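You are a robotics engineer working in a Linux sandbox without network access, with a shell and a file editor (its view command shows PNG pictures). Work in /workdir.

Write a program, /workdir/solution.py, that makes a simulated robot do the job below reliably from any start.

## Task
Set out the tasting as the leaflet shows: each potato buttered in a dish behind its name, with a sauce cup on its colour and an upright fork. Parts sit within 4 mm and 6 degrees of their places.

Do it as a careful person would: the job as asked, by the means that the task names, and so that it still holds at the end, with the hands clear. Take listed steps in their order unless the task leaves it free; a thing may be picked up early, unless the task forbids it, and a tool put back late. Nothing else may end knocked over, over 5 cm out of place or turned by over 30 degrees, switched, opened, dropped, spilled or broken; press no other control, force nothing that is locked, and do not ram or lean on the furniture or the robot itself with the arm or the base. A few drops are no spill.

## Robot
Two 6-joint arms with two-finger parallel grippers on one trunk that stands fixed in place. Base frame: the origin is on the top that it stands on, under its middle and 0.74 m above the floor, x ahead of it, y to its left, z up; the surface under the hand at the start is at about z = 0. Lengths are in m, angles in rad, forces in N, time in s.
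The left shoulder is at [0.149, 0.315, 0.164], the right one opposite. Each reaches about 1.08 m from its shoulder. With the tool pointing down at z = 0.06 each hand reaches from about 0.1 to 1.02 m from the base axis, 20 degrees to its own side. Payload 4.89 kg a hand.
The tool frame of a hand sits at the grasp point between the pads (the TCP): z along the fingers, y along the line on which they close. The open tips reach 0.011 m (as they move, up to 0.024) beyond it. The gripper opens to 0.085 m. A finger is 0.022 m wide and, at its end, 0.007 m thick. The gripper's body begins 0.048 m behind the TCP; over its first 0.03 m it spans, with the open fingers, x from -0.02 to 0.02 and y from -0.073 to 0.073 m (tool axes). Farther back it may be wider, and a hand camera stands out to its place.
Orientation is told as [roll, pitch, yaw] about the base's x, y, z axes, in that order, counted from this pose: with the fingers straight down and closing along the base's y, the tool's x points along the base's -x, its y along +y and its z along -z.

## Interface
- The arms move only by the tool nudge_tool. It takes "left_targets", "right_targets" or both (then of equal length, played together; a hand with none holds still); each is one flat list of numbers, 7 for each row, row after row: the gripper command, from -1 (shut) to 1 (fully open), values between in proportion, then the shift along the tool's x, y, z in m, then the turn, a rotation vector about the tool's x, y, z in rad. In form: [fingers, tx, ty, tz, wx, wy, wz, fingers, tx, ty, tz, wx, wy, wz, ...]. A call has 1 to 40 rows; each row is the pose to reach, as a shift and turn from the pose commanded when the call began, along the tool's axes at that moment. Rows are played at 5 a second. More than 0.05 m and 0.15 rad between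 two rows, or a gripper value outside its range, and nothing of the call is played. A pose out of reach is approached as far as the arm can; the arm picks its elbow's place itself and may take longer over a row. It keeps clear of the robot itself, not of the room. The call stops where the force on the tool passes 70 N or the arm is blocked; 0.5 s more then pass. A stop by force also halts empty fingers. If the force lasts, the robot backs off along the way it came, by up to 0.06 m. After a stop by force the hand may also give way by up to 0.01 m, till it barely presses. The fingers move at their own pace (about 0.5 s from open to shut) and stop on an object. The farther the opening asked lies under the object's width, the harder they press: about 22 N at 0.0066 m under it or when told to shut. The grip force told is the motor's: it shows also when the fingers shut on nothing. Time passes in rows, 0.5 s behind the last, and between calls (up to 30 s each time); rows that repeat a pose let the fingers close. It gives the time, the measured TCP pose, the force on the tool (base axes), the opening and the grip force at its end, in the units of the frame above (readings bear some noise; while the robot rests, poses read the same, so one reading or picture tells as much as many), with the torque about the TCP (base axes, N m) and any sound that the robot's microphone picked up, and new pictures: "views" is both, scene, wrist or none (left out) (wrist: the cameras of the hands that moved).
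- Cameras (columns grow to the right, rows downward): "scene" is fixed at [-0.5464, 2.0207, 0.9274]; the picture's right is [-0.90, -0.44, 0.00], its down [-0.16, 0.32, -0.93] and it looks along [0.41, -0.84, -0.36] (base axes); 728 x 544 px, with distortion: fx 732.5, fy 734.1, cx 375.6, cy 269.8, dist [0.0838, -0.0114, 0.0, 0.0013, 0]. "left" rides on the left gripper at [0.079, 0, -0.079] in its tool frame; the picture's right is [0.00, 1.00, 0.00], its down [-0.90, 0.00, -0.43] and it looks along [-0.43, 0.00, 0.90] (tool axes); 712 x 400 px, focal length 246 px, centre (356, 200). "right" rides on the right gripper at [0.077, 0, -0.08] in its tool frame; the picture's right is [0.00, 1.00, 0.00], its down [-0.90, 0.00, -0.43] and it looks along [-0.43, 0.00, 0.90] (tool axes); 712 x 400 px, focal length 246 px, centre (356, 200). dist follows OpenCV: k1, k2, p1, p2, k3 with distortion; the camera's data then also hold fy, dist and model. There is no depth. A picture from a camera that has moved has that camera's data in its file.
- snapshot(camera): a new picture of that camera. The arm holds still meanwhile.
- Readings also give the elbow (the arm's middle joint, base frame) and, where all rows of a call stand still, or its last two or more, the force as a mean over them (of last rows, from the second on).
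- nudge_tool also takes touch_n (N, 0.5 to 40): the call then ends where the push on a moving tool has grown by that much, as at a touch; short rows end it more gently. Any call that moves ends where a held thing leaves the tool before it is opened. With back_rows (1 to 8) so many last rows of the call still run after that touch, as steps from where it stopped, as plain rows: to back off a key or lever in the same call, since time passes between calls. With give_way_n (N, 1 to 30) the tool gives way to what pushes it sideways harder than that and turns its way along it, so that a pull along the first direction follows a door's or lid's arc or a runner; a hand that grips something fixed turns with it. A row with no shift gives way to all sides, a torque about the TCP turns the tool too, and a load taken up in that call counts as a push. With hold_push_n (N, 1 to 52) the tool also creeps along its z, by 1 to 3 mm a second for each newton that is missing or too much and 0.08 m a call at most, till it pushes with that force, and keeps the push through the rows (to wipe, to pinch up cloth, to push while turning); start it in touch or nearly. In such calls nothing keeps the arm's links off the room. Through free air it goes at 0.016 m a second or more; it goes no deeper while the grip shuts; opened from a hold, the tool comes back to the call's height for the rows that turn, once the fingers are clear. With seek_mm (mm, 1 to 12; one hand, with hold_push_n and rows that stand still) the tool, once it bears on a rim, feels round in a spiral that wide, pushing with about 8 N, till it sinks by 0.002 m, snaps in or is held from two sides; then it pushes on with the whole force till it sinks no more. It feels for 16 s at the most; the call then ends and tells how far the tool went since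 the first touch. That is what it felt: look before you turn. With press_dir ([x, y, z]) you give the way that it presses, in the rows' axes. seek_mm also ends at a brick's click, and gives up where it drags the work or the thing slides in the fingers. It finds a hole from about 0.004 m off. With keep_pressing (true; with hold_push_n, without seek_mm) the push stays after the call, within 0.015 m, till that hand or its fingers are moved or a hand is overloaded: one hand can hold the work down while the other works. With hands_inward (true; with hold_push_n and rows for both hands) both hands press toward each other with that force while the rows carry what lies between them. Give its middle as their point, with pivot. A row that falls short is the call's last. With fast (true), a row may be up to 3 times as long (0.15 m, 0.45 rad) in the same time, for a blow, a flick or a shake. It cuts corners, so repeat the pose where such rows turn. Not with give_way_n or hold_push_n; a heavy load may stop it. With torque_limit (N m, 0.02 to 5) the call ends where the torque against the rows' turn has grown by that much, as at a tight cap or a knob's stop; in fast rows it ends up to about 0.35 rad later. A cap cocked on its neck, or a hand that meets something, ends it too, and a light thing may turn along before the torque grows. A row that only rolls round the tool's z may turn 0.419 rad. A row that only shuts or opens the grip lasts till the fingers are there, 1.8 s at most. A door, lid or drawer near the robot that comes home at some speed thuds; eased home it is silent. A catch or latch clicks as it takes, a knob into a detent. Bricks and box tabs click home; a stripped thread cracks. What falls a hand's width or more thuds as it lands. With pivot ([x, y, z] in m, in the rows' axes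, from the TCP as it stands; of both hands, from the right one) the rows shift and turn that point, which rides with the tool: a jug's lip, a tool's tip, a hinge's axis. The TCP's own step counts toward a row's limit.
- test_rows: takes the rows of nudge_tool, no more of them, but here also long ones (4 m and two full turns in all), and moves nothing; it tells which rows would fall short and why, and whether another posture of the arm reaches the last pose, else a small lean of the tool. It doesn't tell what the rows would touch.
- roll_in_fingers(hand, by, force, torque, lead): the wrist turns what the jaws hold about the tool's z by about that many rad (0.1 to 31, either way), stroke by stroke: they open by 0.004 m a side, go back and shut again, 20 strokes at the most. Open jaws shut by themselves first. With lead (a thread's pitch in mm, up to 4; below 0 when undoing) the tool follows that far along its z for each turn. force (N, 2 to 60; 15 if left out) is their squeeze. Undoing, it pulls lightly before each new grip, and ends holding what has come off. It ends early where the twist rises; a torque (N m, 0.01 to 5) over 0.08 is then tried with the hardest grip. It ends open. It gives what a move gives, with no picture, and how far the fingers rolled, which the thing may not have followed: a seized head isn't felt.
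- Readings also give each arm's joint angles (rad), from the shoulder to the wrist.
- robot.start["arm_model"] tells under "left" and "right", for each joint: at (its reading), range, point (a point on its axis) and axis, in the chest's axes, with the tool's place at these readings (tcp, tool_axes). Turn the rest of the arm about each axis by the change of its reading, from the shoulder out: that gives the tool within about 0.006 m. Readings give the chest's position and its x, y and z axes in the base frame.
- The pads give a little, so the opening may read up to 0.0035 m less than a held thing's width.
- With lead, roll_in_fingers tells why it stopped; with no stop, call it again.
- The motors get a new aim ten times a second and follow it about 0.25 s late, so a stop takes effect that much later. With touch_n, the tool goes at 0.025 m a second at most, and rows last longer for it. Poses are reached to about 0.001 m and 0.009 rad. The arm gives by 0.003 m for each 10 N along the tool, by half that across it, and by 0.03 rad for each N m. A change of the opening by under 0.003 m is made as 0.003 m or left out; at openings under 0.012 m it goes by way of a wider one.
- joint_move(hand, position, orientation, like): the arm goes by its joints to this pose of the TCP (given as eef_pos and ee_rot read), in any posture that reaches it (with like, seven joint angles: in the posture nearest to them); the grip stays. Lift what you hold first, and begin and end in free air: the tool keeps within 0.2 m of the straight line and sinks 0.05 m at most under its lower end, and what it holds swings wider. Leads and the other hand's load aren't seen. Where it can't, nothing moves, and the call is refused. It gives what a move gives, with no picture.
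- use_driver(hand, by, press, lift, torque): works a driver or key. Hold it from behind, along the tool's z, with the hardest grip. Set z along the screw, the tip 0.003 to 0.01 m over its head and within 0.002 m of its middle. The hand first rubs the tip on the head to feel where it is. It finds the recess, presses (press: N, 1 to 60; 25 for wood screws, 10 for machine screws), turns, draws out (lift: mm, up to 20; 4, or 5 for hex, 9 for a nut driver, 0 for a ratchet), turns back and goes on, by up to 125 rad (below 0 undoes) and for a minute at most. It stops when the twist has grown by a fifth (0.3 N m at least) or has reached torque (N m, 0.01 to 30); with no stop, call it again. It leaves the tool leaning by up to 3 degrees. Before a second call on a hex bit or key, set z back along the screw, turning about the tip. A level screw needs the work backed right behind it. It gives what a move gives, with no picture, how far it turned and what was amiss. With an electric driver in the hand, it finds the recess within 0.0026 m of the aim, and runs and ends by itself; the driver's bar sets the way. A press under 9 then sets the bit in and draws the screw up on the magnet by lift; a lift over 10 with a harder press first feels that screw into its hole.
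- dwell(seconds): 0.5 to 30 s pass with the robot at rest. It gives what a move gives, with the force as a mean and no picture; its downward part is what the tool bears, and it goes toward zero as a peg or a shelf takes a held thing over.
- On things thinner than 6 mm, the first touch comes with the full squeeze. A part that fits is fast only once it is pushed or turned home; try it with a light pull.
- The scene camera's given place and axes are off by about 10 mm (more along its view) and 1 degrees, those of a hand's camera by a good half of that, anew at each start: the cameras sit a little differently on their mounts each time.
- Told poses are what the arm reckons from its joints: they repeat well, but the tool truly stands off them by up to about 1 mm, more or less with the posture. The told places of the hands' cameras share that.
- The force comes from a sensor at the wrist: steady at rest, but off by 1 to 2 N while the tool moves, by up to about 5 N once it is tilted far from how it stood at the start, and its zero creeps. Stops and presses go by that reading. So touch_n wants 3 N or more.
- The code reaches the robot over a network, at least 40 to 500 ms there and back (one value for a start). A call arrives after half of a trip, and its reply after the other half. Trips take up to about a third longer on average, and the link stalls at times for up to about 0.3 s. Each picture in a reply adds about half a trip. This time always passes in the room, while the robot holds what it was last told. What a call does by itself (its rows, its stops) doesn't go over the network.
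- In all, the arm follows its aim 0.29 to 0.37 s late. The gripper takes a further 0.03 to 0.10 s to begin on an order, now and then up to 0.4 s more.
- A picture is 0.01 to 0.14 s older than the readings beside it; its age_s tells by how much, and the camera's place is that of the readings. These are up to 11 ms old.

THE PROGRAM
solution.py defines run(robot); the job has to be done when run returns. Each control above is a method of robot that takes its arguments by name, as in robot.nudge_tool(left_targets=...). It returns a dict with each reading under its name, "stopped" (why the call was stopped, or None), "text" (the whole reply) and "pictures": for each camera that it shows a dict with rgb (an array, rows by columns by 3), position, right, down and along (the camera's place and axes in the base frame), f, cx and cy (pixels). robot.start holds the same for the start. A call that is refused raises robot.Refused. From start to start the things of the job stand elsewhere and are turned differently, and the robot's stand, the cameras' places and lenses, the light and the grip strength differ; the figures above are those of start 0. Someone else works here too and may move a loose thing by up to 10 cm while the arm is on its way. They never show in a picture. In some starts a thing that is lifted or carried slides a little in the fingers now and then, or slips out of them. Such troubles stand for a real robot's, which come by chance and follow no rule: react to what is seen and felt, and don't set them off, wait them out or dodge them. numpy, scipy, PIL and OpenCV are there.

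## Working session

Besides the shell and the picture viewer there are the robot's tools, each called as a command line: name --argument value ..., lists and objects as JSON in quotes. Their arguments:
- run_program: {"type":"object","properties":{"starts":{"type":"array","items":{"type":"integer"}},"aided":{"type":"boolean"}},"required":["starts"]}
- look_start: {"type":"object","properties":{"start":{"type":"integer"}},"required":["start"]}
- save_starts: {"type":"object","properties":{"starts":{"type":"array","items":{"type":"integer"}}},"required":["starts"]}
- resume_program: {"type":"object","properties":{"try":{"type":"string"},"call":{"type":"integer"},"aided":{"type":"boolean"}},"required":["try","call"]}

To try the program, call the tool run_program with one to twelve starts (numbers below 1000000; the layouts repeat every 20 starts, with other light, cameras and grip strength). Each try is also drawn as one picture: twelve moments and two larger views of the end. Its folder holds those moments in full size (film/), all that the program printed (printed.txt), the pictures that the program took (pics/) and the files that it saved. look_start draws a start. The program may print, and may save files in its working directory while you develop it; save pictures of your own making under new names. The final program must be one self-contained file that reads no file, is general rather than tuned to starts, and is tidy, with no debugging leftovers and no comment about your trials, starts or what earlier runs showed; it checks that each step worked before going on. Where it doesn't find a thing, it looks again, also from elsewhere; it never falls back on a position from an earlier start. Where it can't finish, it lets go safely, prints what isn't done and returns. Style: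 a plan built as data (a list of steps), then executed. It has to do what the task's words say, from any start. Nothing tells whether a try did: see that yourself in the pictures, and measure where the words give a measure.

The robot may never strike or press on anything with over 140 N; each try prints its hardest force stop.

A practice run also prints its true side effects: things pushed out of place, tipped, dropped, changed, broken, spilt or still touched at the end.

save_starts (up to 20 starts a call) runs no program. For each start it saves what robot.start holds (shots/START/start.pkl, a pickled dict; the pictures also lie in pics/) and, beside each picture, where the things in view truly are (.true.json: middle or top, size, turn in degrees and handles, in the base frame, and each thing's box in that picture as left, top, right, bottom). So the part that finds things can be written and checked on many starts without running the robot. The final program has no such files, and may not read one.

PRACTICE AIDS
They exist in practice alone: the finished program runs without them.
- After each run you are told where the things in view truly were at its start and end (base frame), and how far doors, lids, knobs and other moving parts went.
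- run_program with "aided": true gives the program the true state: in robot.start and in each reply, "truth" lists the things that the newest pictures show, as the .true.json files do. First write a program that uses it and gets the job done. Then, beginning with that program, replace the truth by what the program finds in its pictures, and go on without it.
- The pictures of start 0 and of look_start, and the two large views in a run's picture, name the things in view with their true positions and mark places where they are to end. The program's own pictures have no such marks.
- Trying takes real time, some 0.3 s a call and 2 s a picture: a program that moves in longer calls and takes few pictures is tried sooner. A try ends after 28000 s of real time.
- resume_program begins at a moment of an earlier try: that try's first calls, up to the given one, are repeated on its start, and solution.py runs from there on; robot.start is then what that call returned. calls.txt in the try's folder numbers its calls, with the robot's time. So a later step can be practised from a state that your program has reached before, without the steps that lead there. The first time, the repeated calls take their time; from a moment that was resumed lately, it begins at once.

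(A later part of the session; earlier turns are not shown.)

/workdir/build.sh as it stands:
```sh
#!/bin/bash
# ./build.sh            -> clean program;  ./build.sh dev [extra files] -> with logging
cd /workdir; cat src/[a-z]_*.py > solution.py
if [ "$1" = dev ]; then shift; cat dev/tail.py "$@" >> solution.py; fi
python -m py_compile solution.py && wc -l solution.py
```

```bash
cd /workdir && ./build.sh dev && wc -l src/*.py solution.py && cat src/a_geometry.py src/b_things.py
```

```text
1486 solution.py
   155 src/a_geometry.py
   197 src/b_things.py
   341 src/c_vision.py
   105 src/d_arm.py
   217 src/e_world.py
    66 src/f_grasps.py
   282 src/g_job.py
    51 src/h_plan.py
  1486 solution.py
  2900 total
"""Sets out the potato tasting: dishes, potatoes, butter, sauce cups and forks.

Both hand cameras are first calibrated on the board. Every part is then found by fitting
its shape to the edges in their pictures, carried to its place, and looked at again there.
Poses are 4 x 4 matrices. A thing's frame has its origin under its middle, z up and x along
its length; the board's x points from the names to the fork holes.
"""
import itertools
from dataclasses import dataclass, field
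from functools import cached_property
from operator import itemgetter

import cv2
import numpy as np
from scipy.optimize import least_squares
from scipy.spatial import ConvexHull
from scipy.spatial.transform import Rotation

# ---------------------------------------------------------------------------- poses


def frame(place=(0, 0, 0), turn=(0, 0, 0)):
    """The pose with this position and rotation vector."""
    pose = np.eye(4)
    pose[:3, :3] = cv2.Rodrigues(np.array(turn, float))[0]
    pose[:3, 3] = place
    return pose


def upright(x, y, z, yaw=0.0):
    return frame((x, y, z), (0, 0, yaw))


def shifted(pose, by):
    return frame(by) @ pose


def raised(pose, height):
    return shifted(pose, (0, 0, height))


def inverse(pose):
    return np.linalg.inv(pose)


def apply(pose, points):
    return np.asarray(points) @ pose[:3, :3].T + pose[:3, 3]


def turn_of(pose):
    return Rotation.from_matrix(pose[:3, :3]).as_rotvec()


def yaw_of(pose):
    return np.arctan2(pose[1, 0], pose[0, 0])


def lean_of(pose):
    return np.arccos(np.clip(pose[2, 2], -1, 1))


def apart(a, b):
    """The level distance between two poses."""
    return np.linalg.norm(a[:2, 3] - b[:2, 3])


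def wrapped(angle):
    return (angle + np.pi) % (2 * np.pi) - np.pi


def unit(vectors):
    return vectors / np.maximum(np.linalg.norm(vectors, axis=-1, keepdims=True), 1e-12)


def between(a, b, step, turn_step):
    """Evenly spaced poses on the straight way from a (left out) to b."""
    way, turn = b[:3, 3] - a[:3, 3], turn_of(inverse(a) @ b)
    count = int(max(np.linalg.norm(way) / step, np.linalg.norm(turn) / turn_step)) + 1
    return [shifted(a @ frame(turn=turn * k / count), way * k / count)
            for k in range(1, count + 1)]


def tool_pose(place, yaw=0.0, tilt=0.0):
    """Fingers down, then tilted about their closing line so that the camera rises."""
    return frame(place, (0, 0, yaw)) @ frame(turn=(0, np.pi + tilt, 0))


# ---------------------------------------------------------------------------- shapes


def ring(half_x, half_y, z, power=2.0, count=48):
    """Points round a superellipse at height z."""
    angle = np.linspace(0, 2 * np.pi, count, endpoint=False)
    cos, sin = np.cos(angle), np.sin(angle)
    radius = (abs(cos) ** power + abs(sin) ** power) ** (-1 / power)
    return np.c_[half_x * radius * cos, half_y * radius * sin, np.full(count, z)]


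def box(xs, ys, zs):
    return np.array(list(itertools.product(xs, ys, zs)), float)


def along_polygon(corners, lengths, count):
    """Evenly spread points on a closed polygon, and the side that each lies on."""
    ends = np.cumsum(lengths)
    at = (np.arange(count) + 0.5) / count * ends[-1]
    side = np.searchsorted(ends, at)
    rest = ((ends[side] - at) / lengths[side])[:, None]
    return corners[side] * rest + np.roll(corners, -1, 0)[side] * (1 - rest), side


class Solid:
    """A convex body. `rim` is the sharp edge round its top; `spikes` stand out of it."""

    def __init__(self, *points, rim=None, spikes=()):
        self.points = np.vstack(points)
        self.rim, self.spikes = rim, spikes
        self.low, self.high = self.points.min(0), self.points.max(0)
        self.middle = (self.low + self.high) / 2
        self.faces = np.unique(ConvexHull(self.points).equations.round(5), axis=0)

    def distance(self, points):
        """About how far the nearest of these points is outside; below zero inside."""
        rough = np.maximum(self.low - points, points - self.high).max(1)
        near = points[rough < 0.02]
        if not len(near):
            return rough.min()
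        return (near @ self.faces[:, :3].T + self.faces[:, 3]).max(1).min()

    def outline(self, view, pose, count):
        """Points of the body on its outline in the picture, and the outward normals there."""
        pixels = view.project(apply(pose, self.points))
        hull = cv2.convexHull(pixels.astype(np.float32), returnPoints=False)[:, 0]
        return self._trace(self.points[hull], pixels[hull], count)

    def edges(self, view, pose, count):
        """The outline, that of the spikes, and that part of the rim which shows inside it."""
        points, normals = self.outline(view, pose, count)
        edges = [(points, normals)] + [s.outline(view, pose, count // 4) for s in self.spikes]
        if self.rim is not None and apply(inverse(pose), view.eye)[2] > self.rim[0, 2]:
            rim, across = self._trace(self.rim, view.project(apply(pose, self.rim)), count)
            offsets = view.project(apply(pose, rim))[:, None] - view.project(apply(pose, points))
            inside = (offsets * normals).sum(2).max(1) < -2.5
            edges.append((rim[inside], across[inside]))
        return tuple(np.vstack(part) for part in zip(*edges))

    @staticmethod
    def _trace(corners, pixels, count):
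        sides = np.roll(pixels, -1, 0) - pixels
        points, side = along_polygon(corners, np.linalg.norm(sides, axis=1) + 1e-9, count)
        normals = unit(sides[side] @ [[0, -1], [1, 0]])
        outward = np.sign(((pixels[side] - pixels.mean(0)) * normals).sum())
        return points, normals * outward


def spindle(*sections, count=32):
    """Rings round the z axis, each given by its radius and height."""
    return [ring(radius, radius, z, count=count) for radius, z in sections]


def potato_body(levels, count):
    heights = np.sin(np.linspace(-1.35, 1.35, levels))
    girths = (1 - abs(heights) ** 2.8) ** (1 / 2.8)
    return Solid(*[ring(0.0378 * girth, 0.0216 * girth, 0.0175 + 0.018 * height, 2.7, count)
                   for height, girth in zip(heights, girths)])


def fork_body(*foot):
    tine = np.vstack([box((-0.0009, 0.0009), (-0.0009, 0.0009), (0.071, 0.089)), (0, 0, 0.095)])
    return Solid(*spindle(*foot, (0.0061, 0.049), (0.0055, 0.05), count=16),
                 spikes=[Solid(tine + (0, y, 0)) for y in (-0.005, 0, 0.005)])


# ---------------------------------------------------------------------------- the kit

# Hue from and to (degrees), and saturation from and to, under white light.
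COLOURS = {
    "white": (0, 360, -1.0, 0.25),
    "orange": (12, 38, 0.28, 2.0),
    "green": (70, 150, 0.2, 2.0),
    "pink": (310, 348, 0.3, 2.0),
    "russet": (14, 32, 0.28, 2.0),
    "red": (-15, 9, 0.3, 2.0),
    "gold": (37, 58, 0.4, 2.0),
    "purple": (250, 305, 0.3, 2.0),
    "yellow": (38, 68, 0.2, 0.8),
    "brown": (-5, 30, 0.25, 2.0),
}

# The board, from its left column to its right one.
COLUMNS = (0.126, 0.042, -0.042, -0.126)
NAMES = ("russet", "red", "gold", "purple")
SAUCES = ("orange", "white", "green", "pink")
BOARD_TOP, PAN_FLOOR = 0.024, 0.004
HOLE_X, HOLE_RADIUS = 0.097, 0.0063
SPOT_X, SPOT_Z, SPOT_RADIUS, WELL_RADIUS = -0.060, 0.0163, 0.016, 0.0195

TABLE = Solid(box((-1, 1), (-1.5, 1.5), (-0.2, 0)))
BOARD = Solid(box((-0.1175, 0.1175), (-0.175, 0.175), (0, BOARD_TOP)))
RACK = Solid(box((-0.018, 0.018), (-0.09, 0.09), (0, 0.024)))
# The room that the leaflet may take up, leaning back from the board's far edge.
LEAFLET = Solid(box((0.1175, 0.4), (-0.33, 0.25), [0]), box((0.235, 0.4), (-0.33, 0.25), [0.225]))


@dataclass(frozen=True, eq=False)
class Kind:
    name: str
    body: Solid              # what shows of it while it stands
    bulk: Solid              # what the hand has to keep off
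    symmetry: int            # so many turns about its axis look alike
    width: float             # the opening at which the pads begin to touch its sides
    soft: bool
    grip_z: float            # where the pads take it
    free_z: float            # how low the fingertips may go beside it
    seat_x: float
    seat_z: float
    lane_x: float            # it is carried across the board along this line
    other_pinch: tuple = ()  # place and width for the pads where its sides are blocked
    hold: tuple = (0, 0.15)  # the best yaw and tilt for the hand
    lying: Solid = None      # what shows of it when it has fallen over, if it can
    sure: float = 0.5        # the agreement at which pictures show it where it is expected

    @property
    def round(self):
        return self.symmetry > 4


DISH_RIM = ring(0.0486, 0.0288, 0.0164, 3.0)
DISH_BODY = Solid(DISH_RIM, ring(0.042, 0.024, 0, 3.0), rim=DISH_RIM)
BUTTER_RIM = box((-0.0083, 0.0083), (-0.0083, 0.0083), [0.0165])[[0, 1, 3, 2]]
BUTTER_BODY = Solid(BUTTER_RIM, BUTTER_RIM * [1, 1, 0], rim=BUTTER_RIM)
CUP_RIM = ring(0.0208, 0.0208, 0.0338)
CUP_BODY = Solid(CUP_RIM, ring(0.0173, 0.0173, 0), rim=CUP_RIM)
# The gold potato's outline lies a little askew to its cut.
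GOLD_BODY = Solid(apply(upright(0, 0, 0, 0.033), potato_body(13, 36).points))
FORK_BULK = Solid(*spindle((0.0065, 0), (0.0065, 0.095), count=8))

DISH = Kind("dish", DISH_BODY, DISH_BODY, symmetry=2, width=0.0576, soft=False,
            grip_z=0.0164, free_z=0.009, seat_x=0.025, seat_z=0.020, lane_x=0.025,
            other_pinch=(frame((0, 0.0273, 0.015), (-0.28, 0, 0)), 0.003))
POTATO = Kind("potato", potato_body(13, 36), potato_body(7, 16), symmetry=2, width=0.0434,
              soft=True, grip_z=0.02, free_z=0.0138, seat_x=0.025, seat_z=0.0245, lane_x=-0.08,
              other_pinch=(upright(0, 0, 0.02, np.pi / 2), 0.076))
BUTTER = Kind("butter cube", BUTTER_BODY, BUTTER_BODY, symmetry=4, width=0.0172, soft=True,
              grip_z=0.013, free_z=0.008, seat_x=0.025, seat_z=0.053, lane_x=-0.097)
CUP = Kind("sauce cup", CUP_BODY, CUP_BODY, symmetry=12, width=0.0411, soft=True, grip_z=0.03,
           free_z=0.015, seat_x=SPOT_X, seat_z=0.016, lane_x=SPOT_X, lying=CUP_BODY)
FORK = Kind("fork", fork_body((0.0062, 0.015)), FORK_BULK, symmetry=2, width=0.012, soft=False,
            grip_z=0.04, free_z=0.023, seat_x=HOLE_X, seat_z=0.008, lane_x=0.045,
            hold=(np.pi / 2, 0.75), lying=fork_body((0.0045, 0), (0.006, 0.002)), sure=0.34)


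@dataclass(frozen=True)
class Seat:
    """A place on the board."""
    kind: Kind
    column: int

    @property
    def colour(self):
        return {DISH: "white", POTATO: NAMES[self.column], BUTTER: "yellow",
                CUP: SAUCES[self.column], FORK: "brown"}[self.kind]

    @property
    def support(self):
        """The seat that has to be filled first, if any."""
        under = {POTATO: DISH, BUTTER: POTATO}.get(self.kind)
        return under and Seat(under, self.column)

    def pose(self, board):
        return board @ frame((self.kind.seat_x, COLUMNS[self.column], self.kind.seat_z))

    def __str__(self):
        return f"the {self.kind.name} at {NAMES[self.column].upper()}"


@dataclass(eq=False)
class Thing:
    kind: Kind
    colour: str
    pose: np.ndarray = None     # where it was last
    lost: bool = True           # it is not known to be there
    seat: Seat = None           # the place that it has been chosen for
    blocked: list = field(default_factory=list)     # grasps on which the hand met something

    def body(self, pose):
        if self.kind.lying and lean_of(pose) > 0.6:
            return self.kind.lying
        return GOLD_BODY if self.colour == "gold" else self.kind.body

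    @property
    def middle(self):
        return apply(self.pose, self.kind.bulk.middle)

    @property
    def points(self):
        return apply(self.pose, self.kind.bulk.points)

    def __str__(self):
        return f"the {self.colour} {self.kind.name}"


# ---------------------------------------------------------------------------- the hand

WIDE_OPEN = 0.085
PAD_HALF_WIDTH = 0.011
TO_WRIST = 0.242
CAMERA_PLACE = np.array([0.079, 0, -0.079])
LINE_OF_SIGHT = np.array([-0.3, 0, 0.954])


def tip_length(opening):
    """How far the fingertips reach beyond the TCP; they swing forward as they close."""
    return np.sqrt(0.057 ** 2 - (opening / 2 - 0.0055) ** 2) - 0.0324


def finger_pieces(opening):
    """The fingers as convex pieces in the tool frame, each given by eight corners."""
    tip, pad = tip_length(opening), opening / 2
    sections = [(PAD_HALF_WIDTH, pad, pad + 0.007, tip),
                (PAD_HALF_WIDTH, pad, pad + 0.015, tip - 0.038),
                (0.018, pad, pad + 0.024, tip - 0.044),
                (0.02, pad - 0.004, pad + 0.036, tip - 0.06),
                (0.02, 0.0, 0.073, -0.085)]
    cuts = [box((-x, x), (inner, outer), [z]) for x, inner, outer, z in sections]
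    finger = [np.vstack(pair) for pair in zip(cuts, cuts[1:])]
    return finger + [piece * [1, -1, 1] for piece in finger]


def filled(corners, count=6):
    """A grid of points through a piece with eight corners."""
    share = np.c_[np.linspace(1, 0, count), np.linspace(0, 1, count)]
    return np.kron(np.kron(share, share), share) @ corners


HAND_BACK = np.vstack([
    filled(box((-0.02, 0.02), (-0.03, 0.03), (-0.078, -0.048))),
    filled(box((-0.02, 0.02), (-0.035, 0.035), (-0.03, 0.015)) + CAMERA_PLACE),
    *spindle(*[(0.04 if z > -0.15 else 0.05, z) for z in np.arange(-0.08, -0.3, -0.015)],
             count=20)])


def hand_points(opening):
    """Points all over the fingers, palm, camera and wrist, in the tool frame."""
    return np.vstack([HAND_BACK, *map(filled, finger_pieces(opening))])


def gaze(point, yaw, tilt, distance):
    """The tool pose from which the camera sees this point clear of the fingers."""
    return tool_pose(point, yaw, tilt) @ frame(-CAMERA_PLACE - LINE_OF_SIGHT * distance)
```

```bash
cd /workdir && cat src/c_vision.py src/d_arm.py
```

```text
# ---------------------------------------------------------------------------- pictures

DIRECTIONS = 12


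def sample(image, pixels):
    """The image's values at these places, of any array shape; zero outside."""
    grid = pixels.reshape(len(pixels), -1, 2).astype(np.float32)
    values = cv2.remap(image, grid, None, cv2.INTER_LINEAR)
    return values.reshape(pixels.shape[:-1] + image.shape[2:])


def direction_index(normals):
    angle = np.arctan2(normals[:, 1], normals[:, 0])
    return np.round(angle / np.pi * DIRECTIONS).astype(int) % DIRECTIONS


@dataclass
class Camera:
    """What is learnt about a hand's camera: how it sits on its mount, and its white."""
    mount: np.ndarray = field(default_factory=frame)
    white: np.ndarray = field(default_factory=lambda: np.ones(3))


class View:
    """One picture of a hand's camera."""

    def __init__(self, picture, camera, tool, opening):
        self.rgb = np.asarray(picture["rgb"], np.float32) / 255
        self.camera, self.tool, self.opening = camera, tool, opening
        self.focal = picture["f"]
        self.centre = np.array([picture["cx"], picture["cy"]]) - 0.5
        axes = np.array([picture["right"], picture["down"], picture["along"]]).T
        self.told = frame(picture["position"], Rotation.from_matrix(axes).as_rotvec())
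        self.likenesses = {}

    @property
    def pose(self):
        return self.told @ self.camera.mount

    @property
    def eye(self):
        return self.pose[:3, 3]

    def project(self, points):
        pose = self.pose
        local = (points - pose[:3, 3]) @ pose[:3, :3]
        return local[..., :2] / np.maximum(local[..., 2:], 0.005) * self.focal + self.centre

    def on_level(self, pixel, z):
        """Where the ray through a pixel meets the level z."""
        ray = self.pose[:3, :3] @ np.r_[(pixel - self.centre) / self.focal, 1]
        return self.eye + ray * (z - self.eye[2]) / ray[2]

    def mask(self, bodies, grow=0):
        """One where any of these convex point sets shows, grown by some pixels."""
        mask = np.zeros(self.rgb.shape[:2], np.float32)
        for points in bodies:
            hull = cv2.convexHull(self.project(points).round().astype(np.int32))
            cv2.fillConvexPoly(mask, hull, 1.0)
        return cv2.dilate(mask, np.ones((2 * grow + 1,) * 2, np.uint8))

    def free(self, covers=()):
        """One where neither the fingers nor these bodies are in the way."""
        hand = [apply(self.tool, piece) for piece in finger_pieces(self.opening)]
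        free = 1 - self.mask(hand + list(covers), grow=3)
        free[:3] = free[-3:] = free[:, :3] = free[:, -3:] = 0
        return free

    def likeness(self, colour):
        """How well each pixel fits a named colour, from 0 to 1."""
        if colour not in self.likenesses:
            balanced = cv2.GaussianBlur(self.rgb, (0, 0), 1.0) / self.camera.white
            hue, saturation, value = cv2.split(
                cv2.cvtColor(balanced.astype(np.float32), cv2.COLOR_RGB2HSV))
            first, last, least, most = COLOURS[colour]
            off = abs((hue - (first + last) / 2 + 180) % 360 - 180) - (last - first) / 2
            pale = np.maximum(least - saturation, saturation - most)
            self.likenesses[colour] = (np.clip(1 - off / 6, 0, 1) * np.clip(1 - pale / 0.1, 0, 1)
                                       * np.clip(value / 0.06, 0, 1))
        return self.likenesses[colour]

    @cached_property
    def slopes(self):
        """The colour's change to the right and downward, without that of soft shading."""
        lab = cv2.cvtColor(self.rgb, cv2.COLOR_RGB2Lab)
        sharp = cv2.GaussianBlur(lab, (0, 0), 0.8) - cv2.GaussianBlur(lab, (0, 0), 5.0)
        return (cv2.Sobel(sharp, -1, 1, 0, scale=1 / 8), cv2.Sobel(sharp, -1, 0, 1, scale=1 / 8))

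    @cached_property
    def grain(self):
        return max(float(np.median(np.linalg.norm(self.slopes[0], axis=2))), 0.15)

    def edge_strength(self, right, down, normal_x, normal_y):
        """How much more these slopes run along the normal than across it, in grains."""
        along = np.linalg.norm(right * normal_x + down * normal_y, axis=-1)
        across = np.linalg.norm(down * normal_x - right * normal_y, axis=-1)
        return np.maximum(along - 1.5 * across, 0) / self.grain

    @cached_property
    def edge_maps(self):
        """For each direction, how surely an edge runs that way near each pixel."""
        maps = []
        for angle in np.arange(DIRECTIONS) * np.pi / DIRECTIONS:
            strength = self.edge_strength(*self.slopes, float(np.cos(angle)), float(np.sin(angle)))
            sure = cv2.GaussianBlur(sureness(strength), (0, 0), 0.8)
            maps.append(cv2.dilate(sure, np.ones((3, 3), np.uint8)))
        return np.array(maps)

    def nearest_edges(self, pixels, normals, reach):
        """Along each normal: how far off the best edge within reach is, and how sure it is."""
        steps = np.arange(-reach - 0.5, reach + 0.75, 0.5)
        sideways = (normals @ [[0, 1], [-1, 0]])[:, None, None] * np.array([[-1.2], [0], [1.2]])
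        grid = (pixels[:, None] + normals[:, None] * steps[:, None])[:, :, None] + sideways
        right, down = (sample(slope, grid).mean(2) for slope in self.slopes)
        normal_x, normal_y = normals.T[:, :, None, None]
        slope = np.linalg.norm(right * normal_x + down * normal_y, axis=2)
        before, here, after = slope[:, :-2], slope[:, 1:-1], slope[:, 2:]
        peaks = (here >= before) & (here > after)
        strength = self.edge_strength(right, down, normal_x, normal_y)[:, 1:-1] * peaks
        best = (np.sqrt(strength) * np.exp(-(steps[1:-1] / reach) ** 2)).argmax(1)
        pick = np.arange(len(pixels)), best
        bend = np.minimum((before - 2 * here + after)[pick], -1e-6)
        offsets = steps[1:-1][best] + np.clip(0.25 * (before - after)[pick] / bend, -0.25, 0.25)
        return offsets, sureness(strength[pick])


def sureness(strength):
    return strength ** 2 / (strength ** 2 + 2.0)


# ---------------------------------------------------------------------------- fitting


def align(trace, spreads, reaches):
    """Finds the parameters that lay a model's edges on those in the pictures.

    trace(parameters) yields, for each picture, the view, the edge points' normals and a
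    function that gives their pixels for any parameters. The parameters are expected to lie
    about `spreads` from zero; `reaches` is how far each round looks, in pixels.
    """
    spreads = np.asarray(spreads, float)
    scaled = np.zeros(len(spreads))
    for reach in reaches:
        now = scaled * spreads
        slopes, offsets, weights = [], [], []
        for view, normals, pixels_at in trace(now):
            if len(normals):
                pixels = pixels_at(now)
                offset, sure = view.nearest_edges(pixels, normals, reach)
                slopes.append(np.array([((pixels_at(now + nudge) - pixels) * normals).sum(1)
                                        for nudge in np.diag(spreads) / 100]).T * 100)
                offsets.append(offset)
                weights.append(sure)
        if not slopes:
            break
        slopes, offsets, weights = (np.concatenate(v) for v in (slopes, offsets, weights))
        change = np.zeros(len(spreads))
        for tolerance in reach * np.array([1, 0.5, 0.3, 0.25]):
            trust = weights / (1 + ((offsets - slopes @ change) / tolerance) ** 2) ** 2
            weighted = slopes.T * trust
            change = np.linalg.solve(weighted @ slopes + np.eye(len(spreads)),
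                                     weighted @ offsets - scaled)
        scaled += change
    return scaled * spreads


def fit(body, pose, sights, spreads, axes=None, reaches=(5, 4, 3, 2, 2)):
    """Refines a body's pose in (view, free mask) pairs: three shifts, then three turns."""
    pivot = frame(apply(pose, body.middle), (0, 0, 0) if axes is None else turn_of(axes))
    local = inverse(pivot) @ pose

    def moved(change):
        return pivot @ frame(change[:3], change[3:]) @ local

    def trace(change):
        for view, free in sights:
            points, normals = body.edges(view, moved(change), 80)
            seen = sample(free, view.project(apply(moved(change), points))) > 0.99
            yield view, normals[seen], lambda c: view.project(apply(moved(c), points[seen]))

    return moved(align(trace, spreads, reaches))


def skin_points(body, view, pose, count):
    """Points of the body that show just inside its outline."""
    return apply(pose, body.middle + (body.outline(view, pose, count)[0] - body.middle) * 0.85)


def showing(body, pose, view, free):
    """The share of the body's outline that is in plain view."""
    return sample(free, view.project(apply(pose, body.outline(view, pose, 40)[0]))).mean()


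def agreement(body, colour, pose, view, free):
    """How well a picture bears out a body of this colour at this pose, from 0 to 1."""
    points, normals = body.edges(view, pose, 80)
    pixels = view.project(apply(pose, points))
    seen = sample(free, pixels) > 0.99
    if seen.mean() < 0.25:
        return 0.0
    offsets, sure = view.nearest_edges(pixels[seen], normals[seen], 2.5)
    edges = np.mean(sure * np.exp(-(offsets / 1.5) ** 2))
    skin = view.project(skin_points(body, view, pose, 40))
    tint = np.average(sample(view.likeness(colour), skin), weights=sample(free, skin) + 1e-6)
    return float(edges * min(1.0, tint / 0.6) * min(1.0, 0.6 + 0.6 * seen.mean()))


def lookup(image, pixels, *layer):
    columns = np.clip(pixels[..., 0].round().astype(int), 0, image.shape[-1] - 1)
    rows = np.clip(pixels[..., 1].round().astype(int), 0, image.shape[-2] - 1)
    return image[(*layer, rows, columns)]


TILE = 0.03
SHIFTS = box(*[np.linspace(-TILE / 2, TILE / 2, 17)] * 2, [0])


def slide(body, colour, guess, view, free):
    """Slides a guessed pose over the tile round it; gives the best score and its pose."""
    points, normals = body.edges(view, guess, 32)
    pixels = view.project(apply(guess, points) + SHIFTS[:, None])
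    seen = lookup(free, pixels)
    edges = (lookup(view.edge_maps, pixels, direction_index(normals)) * seen).sum(1)
    skin = view.project(skin_points(body, view, guess, 12) + SHIFTS[:, None])
    bare = lookup(free, skin)
    tint = (lookup(view.likeness(colour), skin) * bare).sum(1) / (bare.sum(1) + 0.5)
    scores = edges / np.maximum(seen.sum(1), 0.75 * len(points)) * np.minimum(1, tint / 0.6)
    return scores.max(), shifted(guess, SHIFTS[scores.argmax()])


def white_of(views):
    """The colour in which grey things, such as the pans and the leaflet, appear."""
    pixels = np.vstack([view.rgb[::3, ::3].reshape(-1, 3) for view in views])
    pixels = pixels[(pixels.max(1) > 0.3) & (pixels.max(1) < 0.92)]
    tints = pixels / pixels.max(1, keepdims=True)
    return np.median(tints[tints.min(1) >= np.quantile(tints.min(1), 0.75)], axis=0)


# ---------------------------------------------------------------------------- the board


def spot_middles(view, colour):
    """The middles, in pixels, of patches that could be the board's spot of this colour."""
    patches = (view.likeness(colour) > 0.5).astype(np.uint8)
    _, _, stats, middles = cv2.connectedComponentsWithStats(
        cv2.morphologyEx(patches, cv2.MORPH_OPEN, np.ones((3, 3), np.uint8)))
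    for area, middle in zip(stats[1:, cv2.CC_STAT_AREA], middles[1:]):
        spot = view.project(view.on_level(middle, SPOT_Z) + ring(SPOT_RADIUS, SPOT_RADIUS, 0))
        if area > 60 and 0.5 * area < cv2.contourArea(spot.astype(np.float32)) < 2 * area:
            yield middle


def board_marks(view, board, free):
    """Points on the edges of the board's holes and spots that show, with their normals."""
    eye = apply(inverse(board), view.eye)
    points, tangents = [], []
    for y in COLUMNS:
        hole = ring(HOLE_RADIUS, HOLE_RADIUS, BOARD_TOP, count=20)
        spot = ring(SPOT_RADIUS, SPOT_RADIUS, SPOT_Z, count=28)
        sight = eye - [SPOT_X, y, 0] - spot
        at_top = spot + sight * (BOARD_TOP - SPOT_Z) / sight[:, 2:]
        spot = spot[np.linalg.norm(at_top[:, :2], axis=1) < WELL_RADIUS - 0.001]
        for x, circle in ((HOLE_X, hole), (SPOT_X, spot)):
            points.append(circle + [x, y, 0])
            tangents.append(np.cross([0, 0, 0.01], circle))
    points, tangents = np.vstack(points), np.vstack(tangents)
    pixels = view.project(apply(board, points))
    normals = unit((view.project(apply(board, points + tangents)) - pixels) @ [[0, 1], [-1, 0]])
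    seen = sample(free, pixels) > 0.99
    return points[seen], normals[seen]


def board_agreement(view, board, free):
    """How well a picture bears out the board's pose; None where too little of it shows."""
    points, normals = board_marks(view, board, free)
    if len(points) < 12:
        return None
    offsets, sure = view.nearest_edges(view.project(apply(board, points)), normals, 3)
    return float(np.mean(sure * np.exp(-(offsets / 2) ** 2)))


def fit_board(board, sights, spreads, reaches):
    """Refines the board's pose; six more spreads also refine the camera's mount."""
    camera = sights[0][0].camera
    mount = camera.mount

    def moved(change):
        if len(change) > 6:
            camera.mount = mount @ frame(change[6:9], change[9:])
        return board @ frame(change[:3], change[3:6])

    def trace(change):
        for view, free in sights:
            points, normals = board_marks(view, moved(change), free)
            yield view, normals, lambda c: view.project(apply(moved(c), points))

    return moved(align(trace, spreads, reaches))


def spot_board(view, free):
    """The board as it appears in one picture, found by its green and pink spots, or None."""
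    green_y, pink_y = (COLUMNS[SAUCES.index(colour)] for colour in ("green", "pink"))
    best, best_score = None, 0.5
    for pixels in itertools.product(spot_middles(view, "green"), spot_middles(view, "pink")):
        green, pink = (view.on_level(pixel, SPOT_Z) for pixel in pixels)
        scale = (green_y - pink_y) / np.linalg.norm(green - pink)
        if not 0.8 < scale < 1.25:
            continue
        yaw = np.arctan2(pink[0] - green[0], green[1] - pink[1])
        for size, turn in itertools.product((scale, 1.0), (0, -0.04, 0.04)):
            guess = (upright(*(view.eye + (green - view.eye) * size), yaw + turn)
                     @ frame((-SPOT_X, -green_y, -SPOT_Z)))
            board = fit_board(guess, [(view, free)], [0.01] * 3 + [0.02, 0.02, 0.05],
                              (8, 6, 4, 3, 2))
            score = board_agreement(view, board, free) or 0
            if score > best_score:
                best, best_score = board, score
    return best


def calibrate(views, boards):
    """Sets the camera's mount so that the board, as each view shows it, lies in one place."""
    camera = views[0].camera
    corners = box((SPOT_X, HOLE_X), (COLUMNS[0], COLUMNS[-1]), [BOARD_TOP])
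    seen = [view.project(apply(board, corners)) for view, board in zip(views, boards)]

    def misfit(values):
        camera.mount = frame(values[3:6], values[6:])
        points = apply(upright(*values[:2], 0, values[2]), corners)
        return np.r_[np.ravel([view.project(points) for view in views]) - np.ravel(seen),
                     values[3:] / 0.02]

    start = np.r_[boards[0][:2, 3], yaw_of(boards[0]), np.zeros(6)]
    values = least_squares(misfit, start, loss="soft_l1", x_scale=0.01).x
    camera.mount = frame(values[3:6], values[6:])
    spreads = [0.005, 0.005, 0, 0, 0, 0.02] + [0.005] * 3 + [0.02] * 3
    return fit_board(upright(*values[:2], 0, values[2]),
                     [(view, view.free()) for view in views], spreads, (4, 3, 2, 2, 2))


# ---------------------------------------------------------------------------- the arms

ROWS_PER_CALL, ROWS_PER_SECOND = 40, 5
GENTLE_SQUEEZE = 2.1


class Trouble(Exception):
    """A step did not go as it should."""


class Hopeless(Trouble):
    """Another try would not help."""


class Arm:
    def __init__(self, robot, side):
        self.robot, self.side = robot, side
        self.base = np.array(robot.start["arm_model"][side]["point"][0][:2])
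        self.camera = Camera()
        self.asked = WIDE_OPEN
        self.read(robot.start)

    def read(self, reply):
        turn = Rotation.from_euler("xyz", reply[f"{self.side}_ee_rot"]).as_rotvec()
        self.tool = frame(reply[f"{self.side}_eef_pos"], turn) @ tool_pose((0, 0, 0))
        self.opening = reply[f"{self.side}_opening"]
        self.squeeze = reply[f"{self.side}_grasp_force"]
        self.stopped = reply["stopped"]

    def targets(self, steps):
        fingers = np.clip(2 * self.asked / WIDE_OPEN - 1, -1, 1)
        rows = [np.r_[fingers, step[:3, 3], turn_of(step)] for step in steps]
        return {f"{self.side}_targets": np.ravel(rows).tolist()}

    def nudge(self, steps, **options):
        try:
            self.read(self.robot.nudge_tool(**self.targets(steps), **options))
        except self.robot.Refused as refusal:
            raise Trouble(f"a move was refused: {refusal}") from refusal

    def advance(self, *way, speed=0.2, **options):
        """Goes through these poses in straight lines; tells whether it got to the last."""
        poses = [pose for a, b in zip((self.tool, *way), way)
                 for pose in between(a, b, speed / ROWS_PER_SECOND, 0.13)] + [way[-1]]
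        for first in range(0, len(poses), ROWS_PER_CALL):
            batch = poses[first:first + ROWS_PER_CALL]
            self.nudge(inverse(self.tool) @ batch, **options)
            miss = inverse(self.tool) @ batch[-1]
            if self.stopped or np.linalg.norm(np.r_[miss[:3, 3], 0.1 * turn_of(miss)]) > 0.008:
                return False
        return True

    def move(self, *way, **options):
        if not self.advance(*way, **options):
            raise Trouble(f"the {self.side} arm did not get there: {self.stopped or 'fell short'}")

    def feel_to(self, pose, speed, touch):
        """Goes toward a pose till it touches something; gives the height that is left."""
        self.advance(pose, speed=speed, touch_n=touch)
        return self.tool[2, 3] - pose[2, 3]

    def suits(self, tool):
        """Whether the wrist keeps off the arm's own base and off the table at this pose."""
        wrist = apply(tool, (0, 0, -TO_WRIST))
        outward = wrist[:2] - self.base
        droop = 0.1 * np.sin(np.arctan2(tool[:2, 2] @ unit(outward), -tool[2, 2]))
        return np.linalg.norm(outward) > 0.255 and wrist[2] - max(droop, 0) > 0.11

    def reaches(self, *way):
        try:
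            reply = self.robot.test_rows(**self.targets(inverse(self.tool) @ way))
        except self.robot.Refused:
            return False
        return "fall short" not in reply["text"]

    def set_fingers(self, opening):
        self.asked = min(opening, WIDE_OPEN)
        self.nudge([frame()])

    def clamp(self, width):
        """Shuts the fingers on a rigid thing, from close by so that it is not struck."""
        self.set_fingers(width + 0.003)
        self.set_fingers(width - 0.006)

    def pinch(self, width):
        """Takes a soft thing with the jaws' shortest stroke, from just clear of it."""
        for clear in width + 0.0011 - 0.0003 * np.arange(10):
            if self.opening < clear + 0.003:
                self.set_fingers(clear + 0.0035)
            self.set_fingers(clear)
            before = self.opening
            for stroke in (0.0021, 0.0026):
                if self.opening > before - 0.0008 and self.squeeze < GENTLE_SQUEEZE / 2:
                    self.set_fingers(before - stroke)
            if self.squeeze >= GENTLE_SQUEEZE:
                return

    def holds(self, width):
        return self.squeeze > 0.6 and abs(self.opening - width) < 0.005

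    def look(self):
        picture = self.robot.snapshot(camera=self.side)["pictures"][self.side]
        return View(picture, self.camera, self.tool, self.opening)
```

```bash
cd /workdir && cat src/e_world.py src/f_grasps.py
```

```text
# ---------------------------------------------------------------------------- what is where

SURE = 0.5


def turned_near(pose, yaw, symmetry):
    """Of the poses that look alike, the one whose yaw is nearest to this one."""
    period = 2 * np.pi / symmetry
    return pose @ upright(0, 0, 0, period * np.round((yaw - yaw_of(pose)) / period))


class World:
    def __init__(self, seats):
        self.things = [Thing(seat.kind, seat.colour) for seat in seats]
        self.board = None
        self.fixtures = {TABLE: frame()}

    def others(self, thing=None):
        return [other for other in self.things if other is not thing and not other.lost]

    def on_board(self, point):
        return bool(np.all(abs(apply(inverse(self.board), point)[:2]) < BOARD.high[:2]))

    def misplacement(self, thing):
        """How far a thing is from its seat, in metres and in radians."""
        off = inverse(thing.seat.pose(self.board)) @ thing.pose
        spin = 0 if thing.kind.round else yaw_of(turned_near(off, 0, thing.kind.symmetry))
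        middle = thing.kind.body.middle
        return np.linalg.norm(apply(off, middle) - middle), np.hypot(spin, lean_of(off))

    def seated(self, thing):
        if thing.lost or thing.seat is None:
            return False
        distance, angle = self.misplacement(thing)
        return distance < 0.003 and angle < np.radians(4.5)

    def filled(self, seat):
        return any(thing.seat == seat and self.seated(thing) for thing in self.things)

    def move_board(self, board):
        """Takes the board to be at a new pose, with all that is on it."""
        for thing in self.others():
            if self.on_board(thing.middle):
                thing.pose = board @ inverse(self.board) @ thing.pose
        self.board = self.fixtures[BOARD] = board
        self.fixtures.setdefault(LEAFLET, board)

    def align_forks(self):
        """The forks in the rack face across it, and mark its line."""
        forks = [thing for thing in self.others() if thing.kind is FORK
                 and lean_of(thing.pose) < 0.2 and not self.on_board(thing.middle)]
        if len(forks) > 1:
            places = np.array([fork.pose[:2, 3] for fork in forks])
            slopes = [(b[0] - a[0]) / (a[1] - b[1]) for a, b in itertools.combinations(places, 2)]
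            yaw = np.arctan(np.median(slopes))
            for fork, place in zip(forks, places):
                fork.pose = upright(*place, FORK.seat_z, yaw)
            if len(forks) == len(COLUMNS):
                self.fixtures[RACK] = upright(*places.mean(0), 0, yaw)

    # ------------------------------------------------------------------------ keeping clear

    def gap(self, points, ignore=()):
        """How near these points come to anything."""
        obstacles = list(self.fixtures.items()) + [
            (thing.kind.bulk, thing.pose) for thing in self.others() if thing not in ignore]
        return min(solid.distance(apply(inverse(pose), points)) for solid, pose in obstacles)

    def route(self, stations, points, ignore=()):
        """Tool poses that lead by these stations, each leg high enough for the points."""
        way = []
        for ends in zip(stations, stations[1:]):
            lowest = max(end[2, 3] for end in ends)
            for z in np.arange(lowest, max(lowest, 0.3) + 0.001, 0.01):
                start, end = (raised(end, z - end[2, 3]) for end in ends)
                if all(self.gap(apply(pose, points), ignore) > 0.012
                       for pose in between(start, end, 0.015, 0.1)):
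                    break
            way += [start, end]
        return way + [stations[-1]]

    # ------------------------------------------------------------------------ seeing

    def sights(self, thing, middle, views):
        """Each view, with the part of it in which nothing hides a thing at this place."""
        def nearer(view):
            return [other.points for other in self.others(thing)
                    if np.linalg.norm(other.middle - view.eye) < np.linalg.norm(middle - view.eye)]

        return [(view, view.free(nearer(view))) for view in views]

    def refined(self, thing, pose, sights, spreads, axes=None):
        """The pose fitted to the pictures, and how well the best two of them bear it out."""
        body = thing.body(pose)
        pose = fit(body, pose, sights, spreads, axes)
        scores = sorted(agreement(body, thing.colour, pose, *sight) for sight in sights)
        return np.mean(scores[-2:]), pose

    def track(self, thing, views):
        """Looks for a thing close to where it was, and notes whether it is there."""
        sights = self.sights(thing, thing.middle, views)
        body = thing.body(thing.pose)
        spins_unseen = thing.kind in (CUP, FORK) and lean_of(thing.pose) < 0.6
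        spreads = [0.003, 0.003, 0, 0, 0, 0 if spins_unseen else 0.08]
        guesses = [thing.pose] + [slide(body, thing.colour, thing.pose, *sight)[1]
                                  for sight in sights]
        fits = [self.refined(thing, guess, sights, spreads) for guess in guesses]
        score, pose = max(fits, key=lambda item: item[0] - 15 * apart(item[1], thing.pose))
        thing.lost = bool(score < thing.kind.sure or apart(pose, thing.pose) > 0.008)
        if not thing.lost:
            thing.pose = pose
        return not thing.lost

    def in_plain_view(self, thing, views):
        """Whether these pictures show the thing's place well enough to miss it there."""
        good = sum(showing(thing.body(thing.pose), thing.pose, view, free) > 0.7
                   and unit(view.eye - thing.middle)[2] > 0.7
                   for view, free in self.sights(thing, thing.middle, views))
        return good >= min(2, len(views))

    def review(self, things, views):
        """Checks those of these things whose places the pictures show; gives the missed ones."""
        return [thing for thing in things
                if self.in_plain_view(thing, views) and not self.track(thing, views)]

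    def levels(self, thing, x, y):
        """The heights at which a thing may have come to rest near a place."""
        yield BOARD_TOP if self.on_board((x, y, 0)) else PAN_FLOOR
        if thing.pose is not None and thing.kind in (BUTTER, FORK):
            yield from {round(other.points[:, 2].max() - 0.005, 3) for other in self.others(thing)
                        if other.kind in (POTATO, CUP)
                        and np.linalg.norm(other.middle[:2] - (x, y)) < 0.045}

    def standing_poses(self, thing, x, y, z):
        """How a thing may stand at a place; one not yet seen lies roughly along its pan."""
        kind = thing.kind
        if kind is FORK:
            holder = self.board if z > PAN_FLOOR else self.fixtures.get(RACK, self.board)
            return [upright(x, y, FORK.seat_z, yaw_of(holder))]
        half_turn = 0.31 if thing.pose is None else np.pi / kind.symmetry
        yaws = [0] if kind.round else np.arange(-half_turn, half_turn, 0.12)
        return [upright(x, y, z, yaw) for yaw in yaws]

    @staticmethod
    def fallen_poses(thing, x, y, z):
        body = thing.kind.lying
        fallen = frame(turn=(0, np.pi / 2 - (0.1 if thing.kind is CUP else 0), 0))
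        along, lowest = apply(fallen, body.middle)[0], apply(fallen, body.points)[:, 2].min()
        return [upright(x, y, z, yaw) @ shifted(fallen, (-along, 0, -lowest))
                for yaw in np.arange(-np.pi, np.pi, 0.12)]

    def guesses(self, thing, view, place, poses):
        """For each tile round a place, that of the poses there which fits this picture best."""
        steps = np.arange(-0.21, 0.22, TILE)
        tiles = np.array([(x, y, z) for x, y, _ in box(place[0] + steps, place[1] + steps, [0])
                          for z in self.levels(thing, x, y)])
        for z in np.unique(tiles[:, 2]):
            waist = z + 0.6 * min(thing.kind.bulk.high[2], thing.kind.width)
            free = view.free([other.points for other in self.others(thing)
                              if other.points[:, 2].max() > waist])
            tinted = cv2.dilate(cv2.blur(view.likeness(thing.colour) * free, (5, 5)),
                                np.ones((61, 61), np.uint8))
            level = tiles[tiles[:, 2] == z]
            for tile in level[sample(tinted, view.project(level + (0, 0, 0.02))) > 0.6]:
                yield max((slide(thing.body(guess), thing.colour, guess, view, free)
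                           for guess in poses(thing, *tile)), key=itemgetter(0))

    def settled(self, thing, guess, views):
        """A guess fitted to all the pictures: level, unless they show it leaning."""
        sights = self.sights(thing, apply(guess, thing.kind.bulk.middle), views)
        if thing.pose is None:
            return self.refined(thing, guess, sights, [0.004, 0.004, 0.0005, 0, 0, 0.1])
        if thing.kind is FORK and lean_of(guess) < 0.6:
            return self.refined(thing, guess, sights, [0.004, 0.004, 0, 0, 0, 0])
        level = self.refined(thing, guess, sights, [0.004, 0.004, 0.003, 0, 0, 0.1])
        leaning = self.refined(thing, level[1], sights, [0.004, 0.004, 0.003, 0.1, 0.1, 0.1])
        tipped = lean_of(inverse(level[1]) @ leaning[1]) > 0.07 and leaning[0] > level[0] + 0.03
        return leaning if tipped else level

    def candidates(self, thing, views, place, poses):
        """Poses within reach of a place at which the pictures show such a thing, with scores."""
        guesses = [guess for view in views for guess in self.guesses(thing, view, place, poses)]
        guesses.sort(key=itemgetter(0), reverse=True)
        return [self.settled(thing, pose, views) for score, pose in guesses[:24] if score > 0.3]

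    def has_room(self, kind, pose):
        """Whether nothing known is where the upper core of such a thing would be."""
        core = apply(pose, kind.bulk.middle + (kind.bulk.points - kind.bulk.middle) * 0.6)
        core[:, 2] = np.maximum(core[:, 2], core[:, 2].mean() + 0.002)
        return all(other.kind.bulk.distance(apply(inverse(other.pose), [*core, core.mean(0)])) > 0
                   for other in self.others() if (other.kind, kind) != (DISH, BUTTER))

    def claim(self, wanted, offers):
        """Gives the offered poses, the surest first, to the lost things of their sorts."""
        offers.sort(key=lambda offer: -offer[0] + 0.2 * (offer[2] == (CUP, "white")))
        for score, pose, (kind, colour) in offers:
            missing = [thing for thing in wanted
                       if thing.lost and (thing.kind, thing.colour) == (kind, colour)]
            stands = lean_of(pose) < 0.6
            needed = min(kind.sure + 0.1, SURE) if stands else SURE + 0.1
            if missing and score > needed and self.has_room(kind, pose):
                thing = min(missing, key=lambda t: 0 if t.pose is None else apart(t.pose, pose))
                thing.pose = turned_near(pose, 0, kind.symmetry) if stands else pose
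                thing.lost = False

    def recognise(self, wanted, views, place):
        """Checks the known things, and looks for the wanted ones and all that were lost here."""
        self.review(self.others(), views)
        wanted = wanted + [thing for thing in self.things if thing.pose is not None
                           and np.linalg.norm(thing.middle - place) < 0.25]
        may_lie = [thing for thing in wanted if thing.kind.lying and thing.pose is not None]
        for things, poses in ((wanted, self.standing_poses), (may_lie, self.fallen_poses)):
            alike = {(thing.kind, thing.colour): thing for thing in things if thing.lost}
            self.claim(things, [(*offer, sort) for sort, thing in alike.items()
                                for offer in self.candidates(thing, views, place, poses)])


# ---------------------------------------------------------------------------- grasps

TILTS = np.arange(-0.45, 1.4, 0.15)
RELEASE = 0.006
# How much wider than the thing the fingers open, how far they keep off others, and the cost.
LEEWAYS = ((0.016, 0.004, 0.0), (0.009, 0.002, 0.2), (0.005, 0.001, 0.6), (0.004, -0.001, 3.0))


@dataclass
class Grasp:
    cost: float
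    hold: np.ndarray    # the tool in the thing's frame
    spin: np.ndarray    # the thing in its seat's frame, once it is put down
    width: float
    opening: float      # of the fingers on their way down
    margin: float       # that they keep from other things

    def resembles(self, other):
        return (self.opening == other.opening and abs(self.hold[:3, 1] @ other.hold[:3, 1]) > 0.8
                and apart(self.hold, other.hold) < 0.02)


def slope_of(tool):
    """The hand's tilt about its closing line."""
    return np.arctan2(tool[2, 0], -tool[2, 2])


def bite(room, tilt):
    """How far the pads may reach past their contact, with so much room under it."""
    return min(0.019, (room - PAD_HALF_WIDTH * abs(np.sin(tilt))) / max(np.cos(tilt), 0.1))


def pinches(kind):
    """Where the pads may close on a thing of this kind, with the width there and a cost."""
    places = [(frame((0, 0, kind.grip_z)), kind.width, 0.0)]
    if kind.other_pinch:
        places.append((*kind.other_pinch, 1.0))
    sides = 24 if kind is FORK else kind.symmetry
    for (place, width, cost), side in itertools.product(places, range(sides)):
        yield upright(0, 0, 0, side * 2 * np.pi / sides) @ place, width, cost


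def grasps(thing):
    """The ways to take a thing so that it can be put into its seat, the best first."""
    kind = thing.kind
    best_yaw, best_tilt = kind.hold
    found = []
    for (place, width, pinch_cost), tilt in itertools.product(pinches(kind), TILTS):
        hold = place @ tool_pose((0, 0, 0), 0, tilt)
        tool = thing.pose @ hold
        if abs(tool[2, 1]) > 0.5 or not -0.5 < slope_of(tool) < 1.4:
            continue
        room = tool[2, 3] - thing.points[:, 2].min() - 0.002
        depth = min(bite(place[2, 3] - kind.free_z, tilt), bite(room, slope_of(tool)))
        hold = hold @ frame((0, 0, depth - tip_length(width)))
        heading = np.arctan2(-tool[0, 1], tool[1, 1])
        for spin in np.arange(kind.symmetry) * 2 * np.pi / kind.symmetry:
            cost = (pinch_cost + abs(tilt - best_tilt) + 3 * abs(abs(tool[2, 1]) - abs(hold[2, 1]))
                    + 0.4 * abs(wrapped(yaw_of(place) + spin - best_yaw))
                    + 0.3 * abs(wrapped(heading - best_yaw)) + 200 * max(0.0, 0.002 - depth))
            found += [Grasp(cost + extra, hold, upright(0, 0, 0, spin), width,
                            min(width + slack, WIDE_OPEN), margin)
                      for slack, margin, extra in LEEWAYS]
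    return sorted(found, key=lambda grasp: grasp.cost + sum(map(grasp.resembles, thing.blocked)))
```

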